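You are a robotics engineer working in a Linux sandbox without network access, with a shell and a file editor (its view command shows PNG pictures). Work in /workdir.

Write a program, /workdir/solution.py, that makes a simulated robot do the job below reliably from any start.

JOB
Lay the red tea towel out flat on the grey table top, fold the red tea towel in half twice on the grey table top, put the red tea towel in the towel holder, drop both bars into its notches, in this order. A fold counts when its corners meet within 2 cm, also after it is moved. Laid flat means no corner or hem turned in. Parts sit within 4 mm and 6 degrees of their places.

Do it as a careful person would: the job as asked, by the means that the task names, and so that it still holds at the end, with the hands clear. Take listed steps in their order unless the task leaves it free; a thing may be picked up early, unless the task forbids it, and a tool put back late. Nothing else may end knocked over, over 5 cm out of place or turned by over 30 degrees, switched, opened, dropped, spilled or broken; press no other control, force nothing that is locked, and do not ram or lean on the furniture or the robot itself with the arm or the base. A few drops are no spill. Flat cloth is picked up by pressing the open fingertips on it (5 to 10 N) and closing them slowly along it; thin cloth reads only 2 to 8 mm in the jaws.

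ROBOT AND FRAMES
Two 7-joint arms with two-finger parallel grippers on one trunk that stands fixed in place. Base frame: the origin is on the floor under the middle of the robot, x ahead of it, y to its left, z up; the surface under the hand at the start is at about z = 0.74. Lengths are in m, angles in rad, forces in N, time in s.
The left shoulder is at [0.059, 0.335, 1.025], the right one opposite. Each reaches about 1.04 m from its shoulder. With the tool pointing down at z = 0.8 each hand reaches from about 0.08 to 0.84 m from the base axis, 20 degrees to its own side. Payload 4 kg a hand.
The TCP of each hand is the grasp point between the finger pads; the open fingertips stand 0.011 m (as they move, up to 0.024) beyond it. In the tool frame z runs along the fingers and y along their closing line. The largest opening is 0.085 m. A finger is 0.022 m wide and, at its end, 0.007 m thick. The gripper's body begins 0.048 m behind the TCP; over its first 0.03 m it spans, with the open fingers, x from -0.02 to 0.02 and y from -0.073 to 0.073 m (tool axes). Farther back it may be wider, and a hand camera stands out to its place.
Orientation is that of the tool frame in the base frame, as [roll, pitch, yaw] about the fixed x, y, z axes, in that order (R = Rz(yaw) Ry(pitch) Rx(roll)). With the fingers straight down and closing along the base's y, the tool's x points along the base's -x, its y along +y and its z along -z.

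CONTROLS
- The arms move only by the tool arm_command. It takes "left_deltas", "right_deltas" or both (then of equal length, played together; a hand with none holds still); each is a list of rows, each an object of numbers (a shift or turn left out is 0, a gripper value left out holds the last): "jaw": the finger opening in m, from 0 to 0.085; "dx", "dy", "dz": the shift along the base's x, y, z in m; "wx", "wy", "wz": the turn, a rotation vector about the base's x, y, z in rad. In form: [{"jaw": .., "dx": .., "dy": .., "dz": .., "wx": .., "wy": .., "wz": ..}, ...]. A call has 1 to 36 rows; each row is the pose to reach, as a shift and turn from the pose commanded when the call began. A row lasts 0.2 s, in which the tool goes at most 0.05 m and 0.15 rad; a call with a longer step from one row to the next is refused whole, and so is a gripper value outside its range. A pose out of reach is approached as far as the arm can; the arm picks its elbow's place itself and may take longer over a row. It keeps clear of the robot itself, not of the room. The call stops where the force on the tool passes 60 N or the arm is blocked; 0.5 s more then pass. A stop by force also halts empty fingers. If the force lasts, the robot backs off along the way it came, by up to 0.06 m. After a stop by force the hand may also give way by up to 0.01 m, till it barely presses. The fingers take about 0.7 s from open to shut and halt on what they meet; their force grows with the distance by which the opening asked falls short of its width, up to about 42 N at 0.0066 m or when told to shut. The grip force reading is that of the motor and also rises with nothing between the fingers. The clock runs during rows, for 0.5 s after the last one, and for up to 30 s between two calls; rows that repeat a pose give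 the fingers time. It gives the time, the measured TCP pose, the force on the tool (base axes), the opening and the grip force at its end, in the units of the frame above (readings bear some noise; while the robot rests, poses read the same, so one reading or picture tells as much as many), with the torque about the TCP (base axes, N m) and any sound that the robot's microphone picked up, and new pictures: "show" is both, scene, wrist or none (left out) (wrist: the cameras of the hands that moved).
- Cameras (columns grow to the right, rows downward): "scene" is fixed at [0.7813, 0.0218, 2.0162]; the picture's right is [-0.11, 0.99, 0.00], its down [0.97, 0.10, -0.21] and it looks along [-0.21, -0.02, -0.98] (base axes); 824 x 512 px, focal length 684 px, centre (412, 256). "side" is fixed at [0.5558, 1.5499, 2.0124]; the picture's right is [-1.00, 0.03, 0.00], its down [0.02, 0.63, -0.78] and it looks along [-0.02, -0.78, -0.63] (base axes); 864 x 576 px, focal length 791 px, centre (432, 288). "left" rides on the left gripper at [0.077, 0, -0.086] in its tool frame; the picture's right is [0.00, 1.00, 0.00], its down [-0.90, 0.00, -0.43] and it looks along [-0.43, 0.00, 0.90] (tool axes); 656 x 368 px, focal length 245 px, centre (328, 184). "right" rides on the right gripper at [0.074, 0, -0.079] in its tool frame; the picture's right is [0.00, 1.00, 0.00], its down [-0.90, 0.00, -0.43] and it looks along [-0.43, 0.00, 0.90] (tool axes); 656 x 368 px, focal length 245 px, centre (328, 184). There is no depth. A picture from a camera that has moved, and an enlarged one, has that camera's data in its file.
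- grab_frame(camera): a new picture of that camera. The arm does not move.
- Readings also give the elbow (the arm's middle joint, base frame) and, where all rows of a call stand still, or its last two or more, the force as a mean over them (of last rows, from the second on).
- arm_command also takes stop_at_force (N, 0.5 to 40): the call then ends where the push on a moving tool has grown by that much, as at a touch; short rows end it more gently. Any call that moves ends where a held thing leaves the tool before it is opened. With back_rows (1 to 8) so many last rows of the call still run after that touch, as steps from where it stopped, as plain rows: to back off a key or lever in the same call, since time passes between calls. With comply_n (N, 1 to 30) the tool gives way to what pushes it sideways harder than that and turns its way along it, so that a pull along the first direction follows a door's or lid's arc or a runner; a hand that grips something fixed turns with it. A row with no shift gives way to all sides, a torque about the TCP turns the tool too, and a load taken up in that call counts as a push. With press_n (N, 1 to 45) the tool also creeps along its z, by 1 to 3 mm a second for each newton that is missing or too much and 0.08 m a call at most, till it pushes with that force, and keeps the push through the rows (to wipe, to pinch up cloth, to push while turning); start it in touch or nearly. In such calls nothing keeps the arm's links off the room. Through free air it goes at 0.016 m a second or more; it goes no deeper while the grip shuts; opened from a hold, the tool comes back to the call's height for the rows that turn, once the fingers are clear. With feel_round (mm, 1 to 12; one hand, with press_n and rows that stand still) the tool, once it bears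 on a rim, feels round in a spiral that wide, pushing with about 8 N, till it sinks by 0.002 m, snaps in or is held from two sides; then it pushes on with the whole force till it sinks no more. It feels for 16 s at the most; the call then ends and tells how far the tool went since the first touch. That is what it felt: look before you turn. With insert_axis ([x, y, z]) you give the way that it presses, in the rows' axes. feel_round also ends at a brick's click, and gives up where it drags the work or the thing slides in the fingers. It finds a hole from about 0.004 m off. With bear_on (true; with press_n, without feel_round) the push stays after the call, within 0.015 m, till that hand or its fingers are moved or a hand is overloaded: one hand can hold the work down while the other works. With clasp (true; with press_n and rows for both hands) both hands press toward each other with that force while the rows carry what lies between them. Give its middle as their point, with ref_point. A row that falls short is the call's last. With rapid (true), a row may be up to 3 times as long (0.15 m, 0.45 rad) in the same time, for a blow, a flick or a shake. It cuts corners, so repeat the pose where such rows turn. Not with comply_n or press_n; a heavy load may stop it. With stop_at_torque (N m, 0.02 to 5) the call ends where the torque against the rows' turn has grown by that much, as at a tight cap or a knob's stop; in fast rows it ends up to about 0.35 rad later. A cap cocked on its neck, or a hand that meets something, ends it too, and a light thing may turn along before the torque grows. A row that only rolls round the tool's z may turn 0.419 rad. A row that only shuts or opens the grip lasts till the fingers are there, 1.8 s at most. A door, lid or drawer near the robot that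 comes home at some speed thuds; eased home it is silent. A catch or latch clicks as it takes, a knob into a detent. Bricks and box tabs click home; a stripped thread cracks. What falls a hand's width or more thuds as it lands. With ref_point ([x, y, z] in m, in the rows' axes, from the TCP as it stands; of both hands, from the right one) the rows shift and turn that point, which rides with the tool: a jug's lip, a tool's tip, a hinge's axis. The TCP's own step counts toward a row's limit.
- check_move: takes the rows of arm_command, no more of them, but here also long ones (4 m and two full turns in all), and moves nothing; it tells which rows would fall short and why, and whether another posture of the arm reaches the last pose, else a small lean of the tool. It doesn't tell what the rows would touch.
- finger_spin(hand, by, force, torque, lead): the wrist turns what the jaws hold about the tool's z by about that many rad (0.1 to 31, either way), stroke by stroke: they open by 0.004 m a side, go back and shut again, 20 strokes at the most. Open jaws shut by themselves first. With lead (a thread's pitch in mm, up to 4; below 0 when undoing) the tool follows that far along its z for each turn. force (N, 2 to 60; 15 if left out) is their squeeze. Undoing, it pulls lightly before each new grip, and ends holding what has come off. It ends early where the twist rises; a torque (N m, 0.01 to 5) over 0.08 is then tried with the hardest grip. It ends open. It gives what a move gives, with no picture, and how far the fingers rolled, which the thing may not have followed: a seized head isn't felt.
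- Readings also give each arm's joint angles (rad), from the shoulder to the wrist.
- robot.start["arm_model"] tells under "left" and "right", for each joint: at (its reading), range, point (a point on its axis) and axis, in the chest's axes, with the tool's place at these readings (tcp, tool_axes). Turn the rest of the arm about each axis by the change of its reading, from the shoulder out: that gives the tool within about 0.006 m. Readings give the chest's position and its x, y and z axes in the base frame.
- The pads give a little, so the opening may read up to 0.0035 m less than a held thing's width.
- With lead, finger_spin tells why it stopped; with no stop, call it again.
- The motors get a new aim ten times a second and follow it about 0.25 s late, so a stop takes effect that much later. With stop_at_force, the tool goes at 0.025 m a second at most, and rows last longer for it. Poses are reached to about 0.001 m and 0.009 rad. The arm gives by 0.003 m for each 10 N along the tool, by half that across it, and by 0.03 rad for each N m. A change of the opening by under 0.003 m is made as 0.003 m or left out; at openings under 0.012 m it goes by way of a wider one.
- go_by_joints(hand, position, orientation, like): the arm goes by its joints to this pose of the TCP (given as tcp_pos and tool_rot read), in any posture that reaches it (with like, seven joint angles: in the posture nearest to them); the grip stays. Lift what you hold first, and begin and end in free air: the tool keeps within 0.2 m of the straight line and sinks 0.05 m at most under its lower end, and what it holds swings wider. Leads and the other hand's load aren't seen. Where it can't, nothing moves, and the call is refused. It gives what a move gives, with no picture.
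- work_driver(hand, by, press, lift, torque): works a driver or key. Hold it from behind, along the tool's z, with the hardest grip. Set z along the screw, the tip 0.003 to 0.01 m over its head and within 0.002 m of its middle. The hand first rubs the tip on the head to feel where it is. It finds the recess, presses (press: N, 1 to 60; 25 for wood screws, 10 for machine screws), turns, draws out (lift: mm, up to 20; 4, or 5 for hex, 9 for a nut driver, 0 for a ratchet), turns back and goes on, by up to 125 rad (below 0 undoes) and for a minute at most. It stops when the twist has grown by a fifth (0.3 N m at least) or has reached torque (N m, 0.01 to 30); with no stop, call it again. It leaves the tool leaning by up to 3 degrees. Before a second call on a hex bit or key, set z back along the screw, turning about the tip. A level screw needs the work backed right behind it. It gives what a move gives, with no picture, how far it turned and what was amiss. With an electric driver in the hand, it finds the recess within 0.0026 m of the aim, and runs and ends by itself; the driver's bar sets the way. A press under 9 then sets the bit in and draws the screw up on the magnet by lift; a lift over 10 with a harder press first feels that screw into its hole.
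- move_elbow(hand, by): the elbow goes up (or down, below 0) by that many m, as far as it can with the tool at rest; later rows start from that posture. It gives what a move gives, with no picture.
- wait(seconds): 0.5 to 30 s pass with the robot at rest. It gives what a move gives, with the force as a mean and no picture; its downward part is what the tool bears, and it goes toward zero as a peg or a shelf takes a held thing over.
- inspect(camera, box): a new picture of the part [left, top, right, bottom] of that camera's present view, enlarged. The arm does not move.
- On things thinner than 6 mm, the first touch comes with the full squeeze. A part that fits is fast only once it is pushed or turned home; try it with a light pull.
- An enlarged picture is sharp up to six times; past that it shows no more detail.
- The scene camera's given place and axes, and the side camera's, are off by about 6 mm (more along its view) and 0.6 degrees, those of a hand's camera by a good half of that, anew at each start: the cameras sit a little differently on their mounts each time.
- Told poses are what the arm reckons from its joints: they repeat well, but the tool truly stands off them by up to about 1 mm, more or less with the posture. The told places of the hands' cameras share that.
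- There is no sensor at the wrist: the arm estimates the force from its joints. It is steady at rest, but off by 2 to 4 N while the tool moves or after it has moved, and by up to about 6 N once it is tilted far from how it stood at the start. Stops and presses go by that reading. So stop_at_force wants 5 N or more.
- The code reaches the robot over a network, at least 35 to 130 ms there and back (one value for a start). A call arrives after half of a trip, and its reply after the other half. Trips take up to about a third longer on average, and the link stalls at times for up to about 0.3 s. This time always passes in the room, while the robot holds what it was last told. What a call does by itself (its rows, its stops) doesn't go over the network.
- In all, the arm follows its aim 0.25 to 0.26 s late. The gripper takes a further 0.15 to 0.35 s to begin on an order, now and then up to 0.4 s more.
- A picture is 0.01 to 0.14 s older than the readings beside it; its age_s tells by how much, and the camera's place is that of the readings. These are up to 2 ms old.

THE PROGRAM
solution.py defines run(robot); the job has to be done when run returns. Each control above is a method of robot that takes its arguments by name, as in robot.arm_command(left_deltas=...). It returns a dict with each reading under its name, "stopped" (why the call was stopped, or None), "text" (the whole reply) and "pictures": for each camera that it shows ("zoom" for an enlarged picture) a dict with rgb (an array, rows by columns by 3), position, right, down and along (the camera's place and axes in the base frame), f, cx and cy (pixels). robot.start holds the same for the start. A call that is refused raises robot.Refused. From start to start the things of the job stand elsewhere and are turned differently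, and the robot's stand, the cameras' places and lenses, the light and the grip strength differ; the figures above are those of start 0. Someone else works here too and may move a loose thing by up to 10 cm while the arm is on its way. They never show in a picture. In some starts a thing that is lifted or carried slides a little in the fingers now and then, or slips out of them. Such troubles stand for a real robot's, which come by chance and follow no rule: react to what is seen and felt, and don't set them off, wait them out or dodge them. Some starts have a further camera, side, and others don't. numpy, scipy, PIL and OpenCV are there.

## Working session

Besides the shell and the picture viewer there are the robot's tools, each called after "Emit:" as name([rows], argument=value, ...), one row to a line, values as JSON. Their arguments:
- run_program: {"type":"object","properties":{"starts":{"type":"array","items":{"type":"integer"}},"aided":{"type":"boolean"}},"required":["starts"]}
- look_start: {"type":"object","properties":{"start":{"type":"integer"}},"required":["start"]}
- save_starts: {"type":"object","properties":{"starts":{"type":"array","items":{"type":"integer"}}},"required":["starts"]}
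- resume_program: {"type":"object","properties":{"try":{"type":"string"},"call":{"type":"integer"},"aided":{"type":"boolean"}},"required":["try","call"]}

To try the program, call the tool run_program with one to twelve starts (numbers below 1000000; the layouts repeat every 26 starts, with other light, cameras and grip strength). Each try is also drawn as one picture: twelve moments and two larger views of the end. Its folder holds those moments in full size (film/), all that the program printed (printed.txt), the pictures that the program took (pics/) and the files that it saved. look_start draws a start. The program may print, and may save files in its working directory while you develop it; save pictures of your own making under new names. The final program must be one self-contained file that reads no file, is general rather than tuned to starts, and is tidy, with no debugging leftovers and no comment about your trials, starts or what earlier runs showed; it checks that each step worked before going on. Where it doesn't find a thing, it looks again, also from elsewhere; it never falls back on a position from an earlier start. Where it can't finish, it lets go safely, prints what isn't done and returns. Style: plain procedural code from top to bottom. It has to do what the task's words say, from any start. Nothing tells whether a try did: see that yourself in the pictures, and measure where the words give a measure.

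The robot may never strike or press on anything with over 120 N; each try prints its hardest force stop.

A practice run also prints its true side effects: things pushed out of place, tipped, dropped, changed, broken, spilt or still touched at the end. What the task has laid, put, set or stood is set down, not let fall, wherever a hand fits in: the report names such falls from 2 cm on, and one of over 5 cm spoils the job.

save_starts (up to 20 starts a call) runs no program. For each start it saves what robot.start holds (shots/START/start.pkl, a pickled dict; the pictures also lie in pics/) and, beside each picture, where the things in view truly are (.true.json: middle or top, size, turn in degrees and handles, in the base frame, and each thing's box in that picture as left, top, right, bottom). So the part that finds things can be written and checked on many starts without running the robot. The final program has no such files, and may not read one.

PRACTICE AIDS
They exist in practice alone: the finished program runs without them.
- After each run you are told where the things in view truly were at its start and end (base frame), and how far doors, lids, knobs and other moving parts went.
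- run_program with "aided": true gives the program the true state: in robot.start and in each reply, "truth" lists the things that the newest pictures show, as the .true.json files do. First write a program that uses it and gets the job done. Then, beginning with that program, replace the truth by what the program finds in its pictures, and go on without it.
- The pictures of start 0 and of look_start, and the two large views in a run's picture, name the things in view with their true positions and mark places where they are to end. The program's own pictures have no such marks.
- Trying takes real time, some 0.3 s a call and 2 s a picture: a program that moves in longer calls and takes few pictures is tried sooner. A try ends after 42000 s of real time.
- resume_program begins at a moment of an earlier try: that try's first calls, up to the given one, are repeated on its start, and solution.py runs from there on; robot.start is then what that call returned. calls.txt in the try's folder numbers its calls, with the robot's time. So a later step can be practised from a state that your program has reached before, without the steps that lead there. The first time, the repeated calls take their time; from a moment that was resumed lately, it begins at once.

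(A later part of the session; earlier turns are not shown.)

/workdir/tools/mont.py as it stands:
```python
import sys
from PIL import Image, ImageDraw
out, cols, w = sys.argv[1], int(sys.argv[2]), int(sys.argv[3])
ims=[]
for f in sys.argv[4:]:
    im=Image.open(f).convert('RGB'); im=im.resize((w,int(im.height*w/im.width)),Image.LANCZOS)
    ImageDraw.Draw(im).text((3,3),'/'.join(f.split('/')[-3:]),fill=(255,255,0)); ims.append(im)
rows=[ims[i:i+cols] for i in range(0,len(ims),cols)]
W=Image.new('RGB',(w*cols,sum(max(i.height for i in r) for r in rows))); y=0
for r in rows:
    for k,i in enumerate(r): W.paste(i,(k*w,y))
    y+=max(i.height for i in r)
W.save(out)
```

```bash
cd /workdir; cat bars.py
```

```text
# ---------------------------------------------------------------- the bars

def box_corners(pose, size, height):
    """The corners of a level rectangle round a pose."""
    return [at(p, height) for p in placed(pose, np.array([[-1, -1], [-1, 1], [1, 1], [1, -1]]) * size / 2)]


def see_holder():
    """Measures the holder from above with the right hand's camera; gives its pose and the enlarged picture."""
    for tries in range(5):
        guess = S["holder"]
        jaw = 0.0 if holds("right") else 0.085
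        pic = look({"right": {**over("right", guess[:2], math.pi, 0.44 + 0.02 * tries, 0.22), "jaw": jaw}})["right"]
        pose = rough_holder(pic, guess[:2] - 0.35, guess[:2] + 0.35)
        if pose is not None and norm(pose[:2] - guess[:2]) < 0.025:
            pic = enlarged("right", pic, box_corners(pose, HOLDER + (0.13, 0.08), RIM))
            exact = exact_holder(pic, pose)
            keep("holder", pic["rgb"]); dump("holder", pic); log("holder", pose, exact is not None and exact.round(4).tolist(), S.get("fit"), truth_of("towel holder"))
            if exact is not None:
                S["holder"] = np.r_[exact[:3], 0.0]
                return S["holder"], pic
        elif pose is None:
            pose = rough_holder(grab("scene"), *EVERYWHERE)
        S["holder"] = guess if pose is None else pose
    raise Trouble("the holder is not found")


def notch_line(holder, side):
    """The pose of a bar that sits in the holder's left (side 1) or right (side -1) pair of notches."""
    return np.r_[holder[:2] + side * NOTCH_AT * across(along(holder[2])), holder[2], NOTCH_FLOOR - (CAP - SHAFT) / 2]


def lies_on(bar, line):
    return norm(bar[:2] - line[:2]) < 0.05 and abs((bar[:2] - line[:2]) @ across(along(line[2]))) < 0.015 and abs(wrap(bar[2] - line[2], math.pi)) < 0.1


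def sits(bar, line):
    """Whether a measured bar lies where a seated one does."""
    if bar is None:
        return False
    off = np.r_[(bar - line)[:2] @ turn([0, 0, line[2]])[:2, :2], wrap(bar[2] - line[2], math.pi), bar[3] - line[3]]
    log("seated?", off.round(4).tolist(), S.get("fit"))
    return bool(np.all(np.abs(off) < [0.003, 0.004, 0.025, 0.005]))


def loose_bars(holder, taken):
    """Yields rough poses of bars that are not in their notches, looking in one place after the other."""
    for offset in ((-0.2, 0.0), (0.0, 0.0), None, (-0.1, 0.25), (0.2, 0.0)):
        if offset is None:
            bars = rough_bars(grab("scene"), *EVERYWHERE)
        else:
            xy = holder[:2] + offset
            bars = rough_bars(look({"right": {**over("right", xy, math.pi, 0.4), "jaw": 0.05}})["right"], xy - 0.35, xy + 0.35)
        log("bars at", offset, [b.round(3).tolist() for b in bars])
        yield from (bar for bar in sorted(bars, key=lambda b: (b[3] < 0.03, b[0])) if not any(lies_on(bar, line) for line in taken))


def see_bar(guess):
    """Measures a bar from close above; None if it is not there."""
    for _ in range(3):
        yaw = math.pi + wrap(guess[2] + math.pi / 2, math.pi)
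        pic = look({"right": {**over("right", guess[:2], yaw, guess[3] + 0.24, 0.1), "jaw": 0.05}})["right"]
        bars = rough_bars(pic, guess[:2] - 0.28, guess[:2] + 0.28)
        bar = min(bars, key=lambda b: norm(b[:2] - guess[:2]) + 2 * abs((b[:2] - guess[:2]) @ across(along(guess[2]))), default=None)
        if bar is None:
            return None
        if norm(bar[:2] - guess[:2]) < 0.025:
            pic = enlarged("right", pic, box_corners(bar, np.array([BAR + 0.07, 0.12]), bar[3]))
            exact = exact_bar(pic, bar)
            keep("bar", pic["rgb"]); dump("bar", pic); log("bar", bar, exact is not None and exact.round(4).tolist(), S.get("fit"), truth_of("dark wooden bar"))
            if exact is not None:
                return np.r_[exact[:3], exact[3] if exact[3] > 0.006 else 0.0]
        guess = bar
    return None


def bar_grip(pose, yaw, offset, pitch, lift=0.0):
    """The hand's goal on a bar's shaft, so far from its middle and leaning along it by pitch."""
    tip = at(pose[:2] + offset * along(yaw), pose[3] + CAP / 2 + lift) + (0.008 - 0.008 * abs(pitch)) * tool_axes(yaw, pitch * along(yaw))[:, 2]
    return {"tip": tip, "yaw": yaw, "lean": pitch * along(yaw)}


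def plan_grip(bar, line, holder):
    """Yaws at the bar and at its notches, offset and pitch with which the arm reaches both and the fingers clear the prongs."""
    prongs = placed(holder, np.array([(u * HOLDER[0] / 2, v * NOTCH_AT + w) for u in (-1, 1) for v in (-1, 1) for w in (-0.02, 0.0, 0.02)]))
    plans = []
    for yaws in ((wrap(bar[2], math.pi) + i * math.pi, line[2] + j * math.pi) for i in range(3) for j in range(3)):
        for offset in np.linspace(-0.06, 0.06, 13):
            near = np.abs((prongs - bar[:2] - offset * along(yaws[0])) @ np.array([along(yaws[0]), across(along(yaws[0]))]).T)
            touches = np.any((near[:, 0] < 0.026) & (near[:, 1] < 0.054))
            for pitch in np.linspace(-0.5, 0.5, 11):
                plans.append((abs(offset) * 8 + abs(pitch) + touches + 0.05 * abs(yaws[0] - yaws[1]) + 0.1 * abs(yaws[1] - math.pi), *yaws, offset, pitch))
    for _, first, second, offset, pitch in sorted(plans):
        goals = [bar_grip(pose, yaw, offset, pitch, lift) for pose, yaw in ((bar, first), (line, second)) for lift in (0.0, 0.08)]
        spans = [posture("right", g["tip"], tool_axes(g["yaw"], g["lean"])) for g in goals]
        if all(0.277 < s < 0.71 and b < 1.88 for s, b in spans) and all(yaw_room("right", g["tip"], g["yaw"]) > 0.3 for g in goals):
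            return first, second, offset, pitch
    raise Retry("a bar is out of reach")


def lower(goal):
    """Lowers the right hand gently to its goal; gives by how much something keeps it higher."""
    move({"right": goal}, speed=0.02, stop_at_force=6)
    return tip_of("right")[2] - goal["tip"][2]


def check_bar_held():
    if not SHAFT - 0.005 < width("right") < SHAFT + 0.002:
        raise Retry("the bar is not in the hand")


def rise(height):
    move({"right": {"tip": at(S["right"]["tip"], max(height, S["right"]["tip"][2] - TOP))}})


def set_bar(bar, side):
    """Takes a bar and lowers it into a pair of notches, shifting it lengthwise if an end cap lands on the prongs."""
    line = notch_line(S["holder"], side)
    first, second, offset, pitch = plan_grip(bar, line, S["holder"])
    log("plan", first, second, offset, pitch)
    move({"right": [{**bar_grip(bar, first, offset, pitch, 0.09), "jaw": 0.026}, bar_grip(bar, first, offset, pitch, 0.025)]})
    if lower(bar_grip(bar, first, offset, pitch)) > 0.005:
        raise Retry("the fingers met something beside the bar")
    move({"right": [{"jaw": 0.0}, {}, {}, {}]})
    check_bar_held()
    carry = CARRY - line[3]
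    pic = move({"right": [bar_grip(bar, first, offset, pitch, max(0.01, CARRY - bar[3])), bar_grip(line, second, offset, pitch, carry)]},
               speed=0.12, show="wrist")["pictures"]["right"]
    check_bar_held()
    seen = rough_holder(pic, line[:2] - 0.35, line[:2] + 0.35)
    log("holder still?", None if seen is None else (seen - S["holder"]).round(3).tolist(), truth_of("dark wooden bar"))
    if seen is None or norm(seen[:2] - S["holder"][:2]) > 0.012 or abs(seen[2] - S["holder"][2]) > 0.06:
        line = notch_line(see_holder()[0], side)
        second += wrap(line[2] - second, math.pi)
    move({"right": [bar_grip(line, second, offset, pitch, carry), bar_grip(line, second, offset, pitch, 0.032)]}, speed=0.12)
    check_bar_held()
    heights = []
    for shift in (0.0, 0.003, -0.003, 0.006, -0.006, 0.01, -0.01, 0.0):
        goal = bar_grip(line, second, offset + shift, pitch)
        if heights:
            move({"right": [{"tip": S["right"]["tip"] + 0.005 * UP}, {"tip": goal["tip"] + (heights[-1] + 0.005) * UP}]})
        heights.append(lower(goal)); log("shift", shift, "high", heights[-1])
        if heights[-1] < max(0.007, heights[0] - 0.006):
            return


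def drop_bars():
    """Goes on until the pictures show a bar seated in each pair of notches."""
    for _ in range(8):
        try:
            holder, pic = see_holder()
            lines = {side: notch_line(holder, side) for side in (-1, 1)}
            bars = rough_bars(pic, holder[:2] - 0.25, holder[:2] + 0.25)
            seated = [side for side, line in lines.items() if sits(exact_bar(pic, line), line)]
            taken = [side for side, line in lines.items() if side in seated or any(lies_on(bar, line) for bar in bars)]
            if len(taken) == 2:
                seated += [side for side in taken if side not in seated and sits(see_bar(lines[side]), lines[side])]
            log("seated", seated, "taken", taken)
            if len(seated) == 2:
                return
            side = next(s for s in lines if s not in (seated if len(taken) == 2 else taken))
            guesses = [lines[side]] if side in taken else loose_bars(holder, [lines[s] for s in taken])
            bar = next((b for b in map(see_bar, guesses) if b is not None), None)
            if bar is None:
                raise Retry("no loose bar is seen")
            set_bar(bar, side)
        except Retry as why:
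            log("again:", str(why)[:70])
            if holds("right"):
                lower({"tip": at(S["right"]["tip"], 0.003)})
        move({"right": [{"jaw": 0.026}, {}, {}, {}]})
        rise(0.14)
    raise Trouble("the bars are not both in their notches")
```

```bash
cd /workdir; ls runs | tail -20; sed -n '/FOLD1/,$p' runs/053_start13/log.txt | cut -c1-230 | head -60; cat tools/fake.py | head -120
```

```text
044_start13
045_start0
045_start15
045_start18
045_start3
045_start4
045_start7
046_start13
047_start13
048_start13
049_start13
050_start13
051_start13
052_start13
053_start0
053_start13
053_start18
053_start3
053_start7
053_start9
FOLD1
[survey] t=197.7 real=1529 l:[0.499, 0.345, 1.103] y90 w=0.0852 F=[-0.2, 0.2, 1.5] r:[0.5, 0.033, 1.104] y270 w=0.0852 F=[-1.5, 0.1, -2.3]
       [[0.383, 0.443, 0.75], [0.37, 0.433, 0.743], [0.373, -0.061, 0.741], [0.372, -0.053, 0.742]] 0.51 0.754 
box [0.456, 0.193] 90.5 0.5021 0.1786 0.0079 0.0065 [0.0, 0.003, 0.009, 0.011] [0.512, 0.19] free 1.0
gaps [0.018, 0.008, 0.496, 0.494, 0.504, 0.486]
box [0.455, 0.192] 90.5 0.499 0.1767 0.0072 0.0067 [0.001, 0.004, 0.008, 0.01] [0.509, 0.189] free 1.0
[shut] t=213.9 real=1602 l:[0.525, 0.421, 0.743] y271 w=0.0039 F=[1.4, 0.9, 7.4] r:[0.39, -0.358, 0.99] y180 w=0.0852 F=[-1.8, 0.9, -0.8]
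       [[0.382, 0.444, 0.75], [0.369, 0.433, 0.743], [0.373, -0.061, 0.741], [0.372, -0.053, 0.742]] 0.51 0.758 
flap [0.52, 0.2] [0.202, 0.639, 0.614, 1.703, -0.436, 0.941, -1.0]
[shut] t=228.0 real=1697 l:[0.53, -0.039, 0.743] y270 w=0.0048 F=[1.6, 0.6, 7.8] r:[0.39, -0.358, 0.99] y180 w=0.0852 F=[-1.9, 1.2, -1.4]
       [[0.377, 0.441, 0.75], [0.364, 0.431, 0.743], [0.379, -0.063, 0.741], [0.376, -0.054, 0.742]] 0.5 0.755 
[door] t=234.0 real=1755 l:[0.519, 0.423, 0.747] y91 w=0.0036 F=[-0.5, 1.3, 1.9] r:[0.39, -0.358, 0.99] y180 w=0.0852 F=[-1.0, 1.5, -1.0]
       [[0.377, 0.443, 0.749], [0.364, 0.432, 0.743], [0.364, 0.385, 0.747], [0.385, 0.345, 0.744]] 0.25 0.789 
gaps [0.019, 0.043, 0.099, 0.05, 0.064, 0.089]
box [0.454, 0.317] 88.4 0.2447 0.1768 0.0067 0.0069 [0.01, 0.004, 0.005, 0.01] [0.253, 0.186] free 1.0
[rough] t=241.8 real=1801 l:[0.443, 0.317, 0.953] y181 w=0.0852 F=[-0.3, 1.9, 0.1] r:[0.389, -0.1, 0.99] y180 w=0.0852 F=[-1.4, -0.5, -0.3]
       [[0.38, 0.444, 0.749], [0.366, 0.432, 0.743], [0.364, 0.382, 0.747], [0.386, 0.345, 0.744]] 0.25 0.787 
[shut] t=248.8 real=1865 l:[0.522, 0.423, 0.745] y269 w=0.0048 F=[2.3, 0.7, 5.4] r:[0.519, 0.225, 0.747] y88 w=0.0072 F=[0.1, 0.8, 7.0]
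       [[0.382, 0.446, 0.748], [0.367, 0.433, 0.744], [0.367, 0.391, 0.747], [0.386, 0.35, 0.745]] 0.24 0.786 
   off right 0.008  []
[hang] t=252.1 real=1910 l:[0.452, 0.227, 0.945] y270 w=0.0045 F=[0.5, 0.8, -1.6] r:[0.45, 0.029, 0.943] y90 w=0.0021 F=[-0.6, 0.4, -1.6]
       [[0.447, 0.257, 0.796], [0.453, 0.232, 0.762], [0.436, 0.247, 0.782], [0.438, 0.241, 0.782]] 0.07 0.955 
gaps [0.043, 0.006, 0.023, 0.03, 0.02, 0.027]
[over] t=255.0 real=1933 l:[0.24, 0.227, 0.82] y270 w=0.0045 F=[-1.8, 2.0, -0.6] r:[0.239, 0.03, 0.82] y90 w=0.0021 F=[-1.0, 0.4, 0.1]
       [[0.238, 0.256, 0.67], [0.244, 0.231, 0.637], [0.228, 0.246, 0.656], [0.229, 0.241, 0.656]] 0.06 0.831 
[laid] t=258.6 real=1966 l:[0.635, 0.227, 0.752] y270 w=0.0045 F=[0.4, 1.8, -0.1] r:[0.637, 0.03, 0.753] y90 w=0.0021 F=[-2.6, 1.0, -2.6]
       [[0.491, 0.255, 0.744], [0.459, 0.232, 0.744], [0.473, 0.242, 0.756], [0.475, 0.242, 0.752]] 0.26 0.764 
FOLD2
holder [0.568, -0.322, 0.0, 0.0] [0.5681, -0.3229, 0.0037, -0.0024] ('holder', 112, 112, 2e-05) [([0.568, -0.324, 0.77], -90.0, 0)]
gaps [0.04, 0.005, 0.021, 0.021, 0.026, 0.022]
box [0.557, 0.124] -87.6 0.2515 0.1831 0.0069 0.0063 [0.008, 0.004, 0.003, 0.01] [0.259, 0.19] free 1.0
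[stack] t=270.7 real=1996 l:[0.39, 0.559, 0.99] y180 w=0.0303 F=[0.7, -0.2, -0.1] r:[0.547, 0.123, 0.95] y180 w=0.0849 F=[-0.8, 0.1, -1.2]
       [[0.49, 0.255, 0.744], [0.458, 0.231, 0.744], [0.472, 0.241, 0.756], [0.475, 0.242, 0.752]] 0.26 0.763 
[shut] t=276.4 real=2030 l:[0.39, 0.559, 0.99] y180 w=0.0303 F=[0.5, 0.3, 1.3] r:[0.564, 0.026, 0.746] y182 w=0.006 F=[-0.9, -1.6, 8.6]
       [[0.49, 0.255, 0.744], [0.458, 0.231, 0.744], [0.472, 0.238, 0.755], [0.475, 0.242, 0.753]] 0.25 0.771 
   off right 0.0081  []
[carry] t=278.5 real=2050 l:[0.39, 0.559, 0.99] y180 w=0.0303 F=[0.6, 0.3, 0.9] r:[0.566, -0.009, 0.802] y183 w=0.0033 F=[-0.9, 0.6, -2.8]
       [[0.484, 0.206, 0.744], [0.453, 0.181, 0.744], [0.467, 0.189, 0.755], [0.469, 0.193, 0.753]] 0.23 0.817 
gaps [0.04, 0.005, 0.022, 0.02, 0.026, 0.022]
   watch right joint 4 0.9422 wall 0.0236
[carry] t=284.8 real=2109 l:[0.39, 0.559, 0.99] y180 w=0.0303 F=[0.6, 0.3, 1.0] r:[0.568, -0.429, 0.765] y180 w=0.0036 F=[-2.5, 2.8, -0.2]
       [[0.493, -0.19, 0.753], [0.462, -0.209, 0.751], [0.476, -0.203, 0.762], [0.477, -0.201, 0.759]] 0.25 0.781 
gaps [0.036, 0.004, 0.02, 0.019, 0.023, 0.019]
   watch right joint 4 0.9619 wall 0.0201
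IN
   elbow right -0.384 0.0067 0.002 1.9 None
gaps [0.036, 0.004, 0.02, 0.018, 0.024, 0.019]
box [0.561, -0.319] -88.8 0.2492 0.1773 0.0054 0.0058 [0.006, 0.001, 0.003, 0.008] [0.258, 0.188] free 1.0
[in] t=290.7 real=2127 l:[0.39, 0.559, 0.99] y180 w=0.0303 F=[-0.4, 0.0, -1.1] r:[0.556, -0.323, 0.953] y180 w=0.0852 F=[-0.4, 0.5, -1.0]
       [[0.493, -0.19, 0.753], [0.462, -0.209, 0.751], [0.475, -0.203, 0.762], [0.477, -0.201, 0.759]] 0.26 0.77 
holder [0.57, -0.325, 0.0, 0.0] [0.5684, -0.3232, 0.0036, -0.0024] ('holder', 112, 112, 1e-05) [([0.568, -0.324, 0.77], -90.0, 0)]
seated [] taken []
bars at (-0.2, 0.0) [[0.402, -0.321, 1.571, 0.0], [0.334, -0.237, -1.466, 0.0]]
bar [0.334, -0.241, -1.466, 0.0] [0.3333, -0.236, -1.4708, -0.0021] ('bar', 44, 44, 0.00012) [([0.334, -0.237, 0.751], 6.0, 0), ([0.403, -0.319, 0.751], -180.0, 0)]
plan 1.6708 3.1452 0.0 0.0
holder still? None [([0.57, -0.394, 0.837], 90.0, 1), ([0.403, -0.319, 0.751], -180.0, 0)]
holder [0.57, -0.325, 0.0, 0.0] [0.5684, -0.323, 0.0036, -0.0023] ('holder', 92, 112, 1e-05) [([0.568, -0.324, 0.77], -90.0, 0)]
   off right 0.0089 stopped in row 8 (right hand): the force on the tool changed []
shift 0.0 high 0.0089
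   off right 0.0033 stopped in row 4 (right hand): the force on the tool changed []
# kinematic dry run (least-change IK) of the fold / carry / look / bar motions for all table places
import pickle,sys
for f in ('core','find','cloth','fold','bars','main','dev','exp'): exec(open(f'/workdir/{f}.py').read())
L=[]
def log(*a): L.append(a)
def st(*a): pass
def gaps(): return ''
def trace(*a): pass
def keep(*a): pass
def jw(*a): pass
def edge_middle(box,way,reach): return box['middle']+way*reach
def dump(*a): pass
def watch(*a): pass
def close_look(aims):
    look({h: {**over(h, t["point"] + 0.02 * t["inward"], yaw, 0.225, 0.24), "jaw": 0.07} for h, (t, yaw) in aims.items()}); return {h:t for h,(t,y) in aims.items()}
class Fake:
    class Refused(Exception): pass
    def __init__(s,start):
        s.q={h:np.array(start[h+'_joint angles'],float) for h in HANDS}; s.t=0; s.stat={}; s.jaw=dict.fromkeys(HANDS,0.085); s.grip=0.004
    def rep(s):
        d={'stopped':None,'text':'','time_s':s.t,'chest position':[0,0,1.025],'pictures':{h:{'position':np.zeros(3),'right':UP,'down':UP,'along':UP,'rgb':0} for h in HANDS}}
        for h in HANDS:
            p,ax,_=arm_at(h,s.q[h]); d.update({h+'_tcp_pos':p[-1],h+'_tool_rot':Rotation.from_matrix(ax).as_euler('xyz'),h+'_width':max(s.grip,s.jaw[h]),h+'_joint angles':s.q[h].tolist()})
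        return d
    def grab_frame(s,camera): return s.rep()
    def tally(s):
        x=s.stat; x['gap']=min(x.get('gap',9),clearance(s.q)); x['wall']=min(x.get('wall',9),wall_gap('right',[s.q['right']]))
        for h in HANDS:
            lo,hi=np.transpose(S['arms'][h]['range']); room=np.minimum(s.q[h]-lo,hi-s.q[h])
            if room.min()<x.get('room',(9,))[0]: x['room']=(room.min(),h[0]+str(room.argmin()+1))
    def go_by_joints(s,hand,position,orientation,like):
        dev=norm(arm_at(hand,(s.q[hand]+like)/2)[0][-1]-position); s.stat['dev']=max(s.stat.get('dev',0),dev*(1 if holds(hand) else 0.3)); s.q[hand]=np.array(like); s.stat['n']=s.stat.get('n',0)+1; s.t+=2; s.tally(); return s.rep()
    def arm_command(s,**k):
        hs=[h for h in HANDS if h+'_deltas' in k]; base={h:arm_at(h,s.q[h]) for h in hs}; prev={h:np.zeros(6) for h in hs}; n=len(k[hs[0]+'_deltas']); assert 1<=n<=36
        for i in range(n):
            for h in hs:
                row=k[h+'_deltas'][i]; v=np.array([row[x] for x in ('dx','dy','dz','wx','wy','wz')]); s.jaw[h]=row.get('jaw',s.jaw[h]); assert 0<=s.jaw[h]<=0.085
                assert norm(v[:3]-prev[h][:3])<=0.05 and norm(turn_vector(turn(v[3:])@turn(prev[h][3:]).T))<=0.15,(v,prev); prev[h]=v
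                for _ in range(3):
                    p,ax,J=arm_at(h,s.q[h]); e=np.r_[base[h][0][-1]+v[:3]-p[-1],turn_vector(turn(v[3:])@base[h][1]@ax.T)]
                    s.q[h]=s.q[h]+J.T@np.linalg.solve(J@J.T+1e-5*np.eye(6),e)
            s.tally()
        s.t+=0.2*n+0.5
        return s.rep()
def stage(name,fn):
    S['robot'].stat={}; r=None
    try: r=fn(); err=''
    except Retry as e: err='!!'+str(e)
    x=S['robot'].stat; room=x.get('room',(9,''))
    print(f" {name}:"+(f"g{x['gap']*1000:.0f}" if x.get('gap',9)<0.06 else '')+(f"w{x['wall']*1000:.0f}" if x.get('wall',9)<0.05 else '')+(f"[{room[1]} {room[0]:.2f}]" if room[0]<0.1 else '')+(f"e{x['n']}" if 'n' in x else '')+(f"d{x['dev']*1000:.0f}" if x.get('dev',0)>0.004 else '')+''.join('FLIP' for h in HANDS if abs(S['robot'].q[h][2])>1.4)+err,end='',flush=True); return r
LAY={0:(.578,.026),1:(.678,-.424),4:(.578,-.374),5:(.678,.026),6:(.778,.026),7:(.578,-.174),9:(.728,-.324),10:(.728,-.024),13:(.628,-.024),15:(.678,-.074),17:(.578,-.274),11:(.778,-.224),8:(.628,-.224),14:(.778,-.124)}
def setup(i):
    tb=LAY[i]; start=pickle.load(open(f'/workdir/shots/{i}/start.pkl','rb')); S['arms']=start['arm_model']; S['now']=start
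    for h in HANDS: S.pop(h,None)
    S['robot']=Fake(start); note(S['robot'].rep())
    for h in HANDS: read_hand(h)
    set_table(tb); S['holder']=np.array([tb[0]-.06,tb[1]-.3,0,0]); return tb
if __name__=='__main__':
  only=sys.argv[1].split(',') if len(sys.argv)>1 else None
  for kv in sys.argv[2:]: P[kv.split('=')[0]]=float(kv.split('=')[1])
  want=lambda k: only is None or k in only
  for i in LAY:
    tb=setup(i); T=S['table']; print(tb,end='')
    stage('sv',survey_pictures); m=np.array([T['front']+SHORT/2,T['middle']])
    ends=[dict(point=np.array([T['front']+.02,T['middle']+k*.245]),inward=unit([1,-k]),clean=True) for k in (1,-1)]
    if want('flat'):
      _zv,_ft=zone_view,find_tips
      zone_view=lambda *a:None; show=lambda *a,**k:None
      for holder in HANDS:
        def seq():
            global find_tips,zone_view
            move({OTHER[holder]: park(OTHER[holder], T['middle'])})
            take_tip(holder,dict(point=np.array([tb[0]-.1,T['middle']+.05*SIDE[holder]]),inward=along(1.0+i),clean=True))
            y=np.clip(0.0,T['middle']-.15,T['middle']+.15)
            find_tips=lambda v:[dict(point=np.array([T['near']+.07,y]),inward=along(0.2*SIDE[holder]),clean=True)]; zone_view=lambda *a:1
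            take_lowest(holder); zone_view=lambda *a:None
            lay_diagonal(OTHER[holder]); k=HANDS[i%2]; hand_over(OTHER[k])
            find_tips=lambda v:[dict(point=S[k]['tip'][:2]+[-.26,-SIDE[k]*.39],inward=unit([1,SIDE[k]*.2]),clean=True,angle=1.5,weave=1)]; zone_view=lambda *a:1
            take_peak(OTHER[k]); zone_view=lambda *a:None
            span=stretch(OTHER[k],.39,.38,LONG); draw_in(span,SHORT,T['front']+SHORT-.015,.014); let_go(); survey_pictures()
        stage('open'+holder[0],seq)
      zone_view,find_tips=_zv,_ft
      stage('cal',lambda:[look({h: over(h, m+[0,SIDE[h]*.16], side_yaw(h) + SIDE[h] * by, height, 0.2) for h in HANDS}) for by, height in ((0.0, 0.26), (math.pi / 2, 0.3), (math.pi, 0.26), (math.pi, 0.44), (math.pi / 2, 0.44))]+[survey_pictures(),look({h: over(h, m+[0,SIDE[h]*.2], side_yaw(h), 0.27, 0.2) for h in HANDS})])
      stage('hem',lambda:lay_from_hem(ends,0.0))
      def drop(hs):
        move(pair(T['near']+.08,.39,.38,yaw=math.pi,lean=(0,0),jaw=0.0))
        for h in hs: S[h]['jaw']=0.04
        put_down()
      stage('pd',lambda:[drop(x) for x in ([],['left'],['right'])])
    if want('fold'):
      stage('f1',lambda:[survey_pictures(),first_fold(dict(middle=m,way=np.array([0,1.]),length=LONG,breadth=SHORT))])
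      m=np.array([T['front']+SHORT/4,T['middle']]); survey_pictures(); look({h: over(h, m+[0,SIDE[h]*.2], side_yaw(h), 0.27, 0.2) for h in HANDS})
      def see_stack(hand,middle,way,base=0.0):
        look({hand: {**over(hand, middle, math.pi + wrap(heading(way) - math.pi / 2, math.pi), 0.32, 0.2), "jaw": 0.085}}); return dict(middle=middle,way=way,length=.246,breadth=.178,view=0)
      def fold_point(box,sense,inset): return box['middle']-across(box['way'])*box['breadth']/2+sense*box['way']*(box['length']/2-inset)
      edge_from=lambda *a:.123
      g=stage('door',lambda:swing_over(dict(middle=m,way=along(math.pi/2+P.get('skew',0)),length=.494,breadth=.178)))
      g=g and stage('sq',lambda:square_up(g))
      if g is not None:
        b=stage('lk',lambda:[look({'right':over('right',S['holder'][:2],math.pi,.44,.22)}),see_stack('right',g,np.array([0,-1.]))])
        stage('in',lambda:[into_holder(b[1]),log('END',S['right']['tip'][:2]-S['holder'][:2],S['right']['yaw']),see_stack('right',S['holder'][:2],np.array([0,-1.]))])
        print([(np.round(l[1],3).tolist(),round(math.degrees(l[2])-180)) for l in L if l[0]=='END'][-1:],end='')
        def fb():
            look({"right": over("right", S['holder'][:2] + [0.0, 0.1], math.pi, 0.44, 0.22)}); move({"left": park("left", S["table"]["middle"])})
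            pinch_ridge({'right':S['holder'][:2]},[0,1.],.05,.016); move({"right": {"tip": at(S['holder'][:2], 0.55)}}, speed=0.15); put_down()
        stage('fb',fb)
    if want('bars'):
      move({'left':park('left',T['middle'])}); S['robot'].grip=SHAFT; rough_holder=lambda *a:S['holder']
      for side,dx,dy,a in ((-1,-.17,0.05,1.5),(1,-.24,-0.01,1.65)):
        def seq():
            look({'right':{**over('right',S['holder'][:2],math.pi,.44,.22),'jaw':.085}}); look({"right": over("right", S['holder'][:2]-[.2,0], math.pi, 0.4)})
            bar=np.r_[S['holder'][:2]+[dx,dy],a,0]
            look({"right":over("right", bar[:2], math.pi + wrap(bar[2] + math.pi / 2, math.pi), 0.24, 0.1)})
            set_bar(bar,side); move({"right": [{"jaw": 0.026}, {}, {}, {}]}); rise(0.14)
        stage('bar',seq)
    print([l for l in L if 'winding' in l[0]][:2] or ''); L.clear()
```

```bash
cd /workdir; cat runs/051_start13/log.txt | cut -c1-230 | head -50; ls runs/051_start13 runs/053_start13 | head -90; cat tools/solution_051.py; cat tools/last.sh
```

```text
zone {'near': 0.28, 'front': 0.37, 'far': 0.97, 'left': 0.474, 'right': -0.097, 'middle': 0.189} [0.566, -0.324, 0.0, 0.0] [-0.18, -0.097]
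mount [0.0006, 0.0013, 0.0005, 0.0015, 0.0026, 0.003] 0.0226
mount [-0.0002, -0.0015, -0.0002, -0.0049, -0.0002, 0.0002] 0.0325
VARIANT x=1
box [0.456, 0.19] 90.0 0.4936 0.1783 0.0079 0.0062 [0.001, 0.008, 0.003, 0.004] [0.501, 0.19] free 1.0
ends [0.55, -0.039] [0.551, 0.418]
   elbow left 0.414 0.199 0.187 1.6 None
   elbow left 0.414 -0.6514 -0.646 4.5 None
[shut] t=215.9 real=89 l:[0.529, 0.418, 0.743] y270 w=0.0027 F=[2.8, 2.2, 7.1] r:[0.37, -0.359, 0.99] y180 w=0.0852 F=[-1.8, 1.0, 0.0]
       [[0.375, 0.437, 0.754], [0.379, 0.431, 0.751], [0.375, -0.059, 0.741], [0.375, -0.055, 0.743]] 0.5 0.755 
[curled] t=221.9 real=155 l:[0.527, 0.418, 0.839] y270 w=0.0135 F=[-0.9, 1.0, -1.3] r:[0.37, -0.359, 0.99] y180 w=0.0852 F=[-1.7, 0.2, -1.1]
       [[0.372, 0.436, 0.754], [0.377, 0.43, 0.751], [0.375, -0.059, 0.741], [0.375, -0.055, 0.743]] 0.51 0.754 
[shut] t=229.9 real=203 l:[0.53, -0.039, 0.743] y270 w=0.0039 F=[2.2, 0.9, 6.0] r:[0.37, -0.359, 0.99] y180 w=0.0852 F=[-1.7, 0.5, -0.9]
       [[0.372, 0.436, 0.754], [0.376, 0.43, 0.751], [0.379, -0.06, 0.741], [0.379, -0.055, 0.743]] 0.5 0.754 
[door] t=235.9 real=272 l:[0.524, 0.42, 0.747] y90 w=0.0033 F=[-0.9, 0.0, 0.6] r:[0.37, -0.359, 0.99] y180 w=0.0852 F=[-1.4, 0.6, -0.8]
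       [[0.371, 0.436, 0.754], [0.375, 0.43, 0.751], [0.375, 0.384, 0.755], [0.381, 0.358, 0.748]] 0.25 0.773 
[rough] t=242.4 real=307 l:[0.444, 0.314, 0.954] y180 w=0.0852 F=[-0.3, 1.3, -1.1] r:[0.37, -0.359, 0.99] y180 w=0.0852 F=[-1.9, 0.8, 0.0]
       [[0.371, 0.436, 0.754], [0.375, 0.43, 0.751], [0.375, 0.383, 0.755], [0.381, 0.358, 0.748]] 0.25 0.774 
edge [0.547, 0.419]
pair [0.553, 0.419] C [0.545, 0.219]
[shut] t=250.8 real=373 l:[0.528, 0.418, 0.745] y270 w=0.0051 F=[0.7, -1.0, 6.2] r:[0.521, 0.22, 0.746] y90 w=0.0024 F=[0.0, 2.1, 6.7]
       [[0.373, 0.434, 0.754], [0.377, 0.429, 0.751], [0.377, 0.381, 0.754], [0.384, 0.356, 0.748]] 0.23 0.773 
[hang] t=254.2 real=421 l:[0.454, 0.208, 0.946] y270 w=0.0036 F=[1.1, 0.7, 0.7] r:[0.454, 0.01, 0.944] y90 w=0.0021 F=[-2.3, 1.4, -1.1]
       [[0.454, 0.222, 0.779], [0.463, 0.212, 0.781], [0.428, 0.214, 0.787], [0.433, 0.213, 0.784]] 0.06 0.956 
gaps [0.014, 0.006, 0.023, 0.036, 0.028, 0.03]
[over] t=257.9 real=465 l:[0.24, 0.206, 0.821] y270 w=0.0036 F=[0.3, 0.6, 0.0] r:[0.241, 0.01, 0.821] y90 w=0.0021 F=[-1.0, 1.3, -0.2]
       [[0.253, 0.221, 0.655], [0.259, 0.211, 0.658], [0.226, 0.213, 0.662], [0.23, 0.215, 0.659]] 0.06 0.833 
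[laid] t=261.7 real=521 l:[0.582, 0.207, 0.752] y270 w=0.0036 F=[-0.7, 0.2, -0.7] r:[0.582, 0.011, 0.752] y90 w=0.0021 F=[-1.9, 0.7, -0.2]
       [[0.422, 0.22, 0.752], [0.422, 0.216, 0.748], [0.425, 0.213, 0.76], [0.424, 0.216, 0.757]] 0.24 0.765 
gaps [0.006, 0.004, 0.007, 0.013, 0.011, 0.009]
gaps [0.006, 0.005, 0.007, 0.014, 0.012, 0.009]
box [0.511, 0.102] -88.2 0.2455 0.1769 0.0053 0.0039 [0.002, 0.001, 0.005, 0.008] [0.252, 0.18] free 1.0
[stack] t=272.8 real=575 l:[0.391, 0.539, 0.99] y180 w=0.0303 F=[-0.2, -0.5, -0.8] r:[0.5, 0.109, 0.954] y180 w=0.0852 F=[-1.2, -0.6, -1.4]
       [[0.422, 0.22, 0.752], [0.422, 0.216, 0.748], [0.425, 0.213, 0.761], [0.424, 0.216, 0.757]] 0.25 0.761 
runs/051_start13:
calls.txt
film
film.png
joints.pkl
log.txt
pics
printed.txt
solution.py
v01_curl.jpg
v02_curled.jpg
v03_regrip.jpg
v04_landed.jpg
v05_rough.jpg
v05_rough.pkl
v06_roughz.jpg
v07_pair.jpg
v08_C.jpg
v09_hang.jpg
v10_hang.jpg
v11_stack.jpg
v11_stack.pkl

runs/053_start13:
calib.pkl
calls.txt
film
film.png
joints.pkl
log.txt
pics
printed.txt
solution.py
v01_survey.jpg
v01_survey.pkl
v02_closer.jpg
v02_closer.pkl
v03_strip.jpg
v03_strip.pkl
v04_closel.jpg
v04_closel.pkl
v05_twist.jpg
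v05_twist.pkl
v06_peak.jpg
v06_peak.pkl
v07_closel.jpg
v07_closel.pkl
v08_survey.jpg
v08_survey.pkl
v09_survey.jpg
v09_survey.pkl
v10_closel.jpg
v10_closel.pkl
v11_closer.jpg
v11_closer.pkl
v12_survey.jpg
v12_survey.pkl
v13_closel.jpg
v13_closel.pkl
v14_closer.jpg
v14_closer.pkl
v15_survey.jpg
v15_survey.pkl
v16_measure.jpg
v16_measure.pkl
v17_survey.jpg
v17_survey.pkl
v18_measure.jpg
v18_measure.pkl
v19_flap.jpg
v20_regrip.jpg
v21_landed.jpg
v22_stack.jpg
v22_stack.pkl
v23_pair.jpg
v24_C.jpg
v25_hang.jpg
v26_holder.jpg
v26_holder.pkl
v27_stack.jpg
v27_stack.pkl
v28_carry.jpg
v29_stack.jpg
v29_stack.pkl
v30_holder.jpg
v30_holder.pkl
v31_bar.jpg
v31_bar.pkl
v32_holder.jpg
v32_holder.pkl
for f in ('core','find','cloth','fold','bars','main','dev','exp'): exec(open(f'/workdir/{f}.py').read())
def run(robot):
    restore(robot,'030_start13'); P.update(einset=0.018,pinset=0.02,beyond=0.002,regrip=0.022,pair=0.027,cgrip=0.026,cin=0.028,aside=0.06,high=0.17,past=-0.002,plean=0.0,clean=0.0,curl=0.024,bend=0.5); next_variant()
    try:
        box=outline_box(saved_view('030_start13'),[0,1.])
        rehang(box,*door(box)); st('stack')
    except (Trouble,Retry) as why: log('TROUBLE',why)
cd /workdir; date; d=$(ls -td runs/0* | head -1); echo $d; tail -n +4 $d/log.txt | grep -v -E "${3:-^   tight}" | cut -c1-200; python3 tools/mont.py /tmp/m.jpg ${1:-4} ${2:-450} $d/v*.jpg
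```

```bash
cd /workdir; for d in runs/053_start* runs/045_start*; do echo == $d; grep -E "^\[(shut|hang|taut|over|laid|strip|door)\]|left the tool|again|AGAIN|weak|FLAT" $d/log.txt | sed -E 's/ real=[0-9]+//; s/ F=\[[^]]*\]//g; s/:\[([-0-9.]+), ([-0-9.]+), ([-0-9.]+)\]/ z\3/g; s/ y-?[0-9]+//g' | grep -B2 -A1 "left the tool" | grep -v "^again\|^--" | cut -c1-130 | head -24; done
```

```text
== runs/053_start0
== runs/053_start13
== runs/053_start18
[laid] t=108.9 l z0.755 w=0.0027 r z0.754 w=0.0024
[shut] t=139.9 l z0.742 w=0.0037 r z0.742 w=0.0068
   off left 0.2811 stopped in row 4 (right hand): the held thing left the tool; []
   off right 0.2827 stopped in row 4 (right hand): the held thing left the tool; []
[shut] t=168.5 l z0.745 w=0.0027 r z0.991 w=0.0853
== runs/053_start3
[shut] t=32.2 l z0.991 w=0.0852 r z0.745 w=0.0076
   off right 0.5176 stopped in row 4 (right hand): the held thing left the tool; []
   off left 0.0479 stopped in row 4 (right hand): the held thing left the tool; []
[shut] t=54.4 l z0.99 w=0.0848 r z0.743 w=0.0089
[laid] t=171.5 l z0.747 w=0.0024 r z0.748 w=0.0024
[shut] t=185.9 l z0.742 w=0.0024 r z0.742 w=0.0076
   off left 0.2977 stopped in row 3 (right hand): the held thing left the tool; []
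   off right 0.2967 stopped in row 3 (right hand): the held thing left the tool; []
[shut] t=213.9 l z0.99 w=0.0852 r z0.743 w=0.0032
[strip] t=450.9 l z1.04 w=0.0016 r z0.94 w=0.0607
[shut] t=457.3 l z1.041 w=0.0016 r z0.742 w=0.0072
   off right 0.4232 stopped in row 4 (right hand): the held thing left the tool; []
   off left 0.3361 stopped in row 4 (right hand): the held thing left the tool; []
[strip] t=595.0 l z0.941 w=0.0604 r z1.04 w=0.0019
[shut] t=601.4 l z0.743 w=0.0084 r z1.04 w=0.0019
   off left 0.1021 stopped in row 11 (left hand): the held thing left the tool; []
   off right 0.1391 stopped in row 11 (left hand): the held thing left the tool; []
[shut] t=637.9 l z0.99 w=0.0852 r z0.742 w=0.0067
   off right 0.4795 stopped in row 4 (right hand): the held thing left the tool; []
   off left 0.0307 stopped in row 4 (right hand): the held thing left the tool; []
== runs/053_start7
[laid] t=548.5 l z0.748 w=0.0028 r z0.747 w=0.0028
[shut] t=568.2 l z0.742 w=0.0052 r z0.742 w=0.0056
   off left 0.2667 stopped in row 4 (right hand): the held thing left the tool; []
   off right 0.2653 stopped in row 4 (right hand): the held thing left the tool; []
[shut] t=596.8 l z0.989 w=0.0852 r z0.744 w=0.0072
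== runs/053_start9
[strip] t=355.2 l z0.94 w=0.0605 r z1.041 w=0.0029
[shut] t=362.1 l z0.743 w=0.0065 r z1.041 w=0.0029
   off left 0.2628 stopped in row 4 (left hand): the held thing left the tool;  []
   off right 0.3692 stopped in row 4 (left hand): the held thing left the tool;  []
[shut] t=392.9 l z0.989 w=0.0853 r z0.742 w=0.0022
== runs/045_start0
== runs/045_start15
[laid] t=134.0 l z0.748 w=0.0023 r z0.748 w=0.0023
[shut] t=149.8 l z0.742 w=0.0083 r z0.741 w=0.0023
   off left 0.2958 stopped in row 3 (left hand): the held thing left the tool;  []
   off right 0.2959 stopped in row 3 (left hand): the held thing left the tool;  []
[shut] t=176.8 l z0.745 w=0.0023 r z0.99 w=0.0853
[laid] t=270.4 l z0.749 w=0.0023 r z0.748 w=0.0023
[shut] t=286.9 l z0.742 w=0.0068 r z0.741 w=0.0073
   off left 0.2863 stopped in row 4 (left hand): the held thing left the tool;  []
   off right 0.2862 stopped in row 4 (left hand): the held thing left the tool;  []
[shut] t=299.7 l z0.741 w=0.0023 r z0.741 w=0.0029
== runs/045_start18
== runs/045_start3
[shut] t=32.1 l z0.99 w=0.0852 r z0.746 w=0.0079
   off right 0.4544 stopped in row 6 (right hand): the held thing left the tool; []
   off left 0.0004 stopped in row 6 (right hand): the held thing left the tool; []
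== runs/045_start4
[strip] t=42.8 l z0.94 w=0.0605 r z1.04 w=0.0017
[shut] t=50.1 l z0.741 w=0.0017 r z1.041 w=0.0017
   off left 0.003 stopped in row 14 (left hand): the held thing left the tool; []
   off right 0.0004 stopped in row 14 (left hand): the held thing left the tool; []
[shut] t=77.7 l z0.99 w=0.0851 r z0.742 w=0.0017
[strip] t=91.3 l z0.94 w=0.0605 r z1.04 w=0.0017
[shut] t=98.5 l z0.741 w=0.0017 r z1.04 w=0.0017
   off left 0.0177 stopped in row 14 (left hand): the held thing left the tool; []
   off right 0.0233 stopped in row 14 (left hand): the held thing left the tool; []
[shut] t=129.7 l z0.991 w=0.0851 r z0.742 w=0.0017
FLAT
[shut] t=300.6 l z0.742 w=0.0081 r z0.742 w=0.0073
   off left 0.1312 stopped in row 3 (left hand): the held thing left the tool;  []
   off right 0.1305 stopped in row 3 (left hand): the held thing left the tool;  []
TROUBLE stopped in row 3 (left hand): the held thing left the tool; the commanded pose is now the measured one
== runs/045_start7
```

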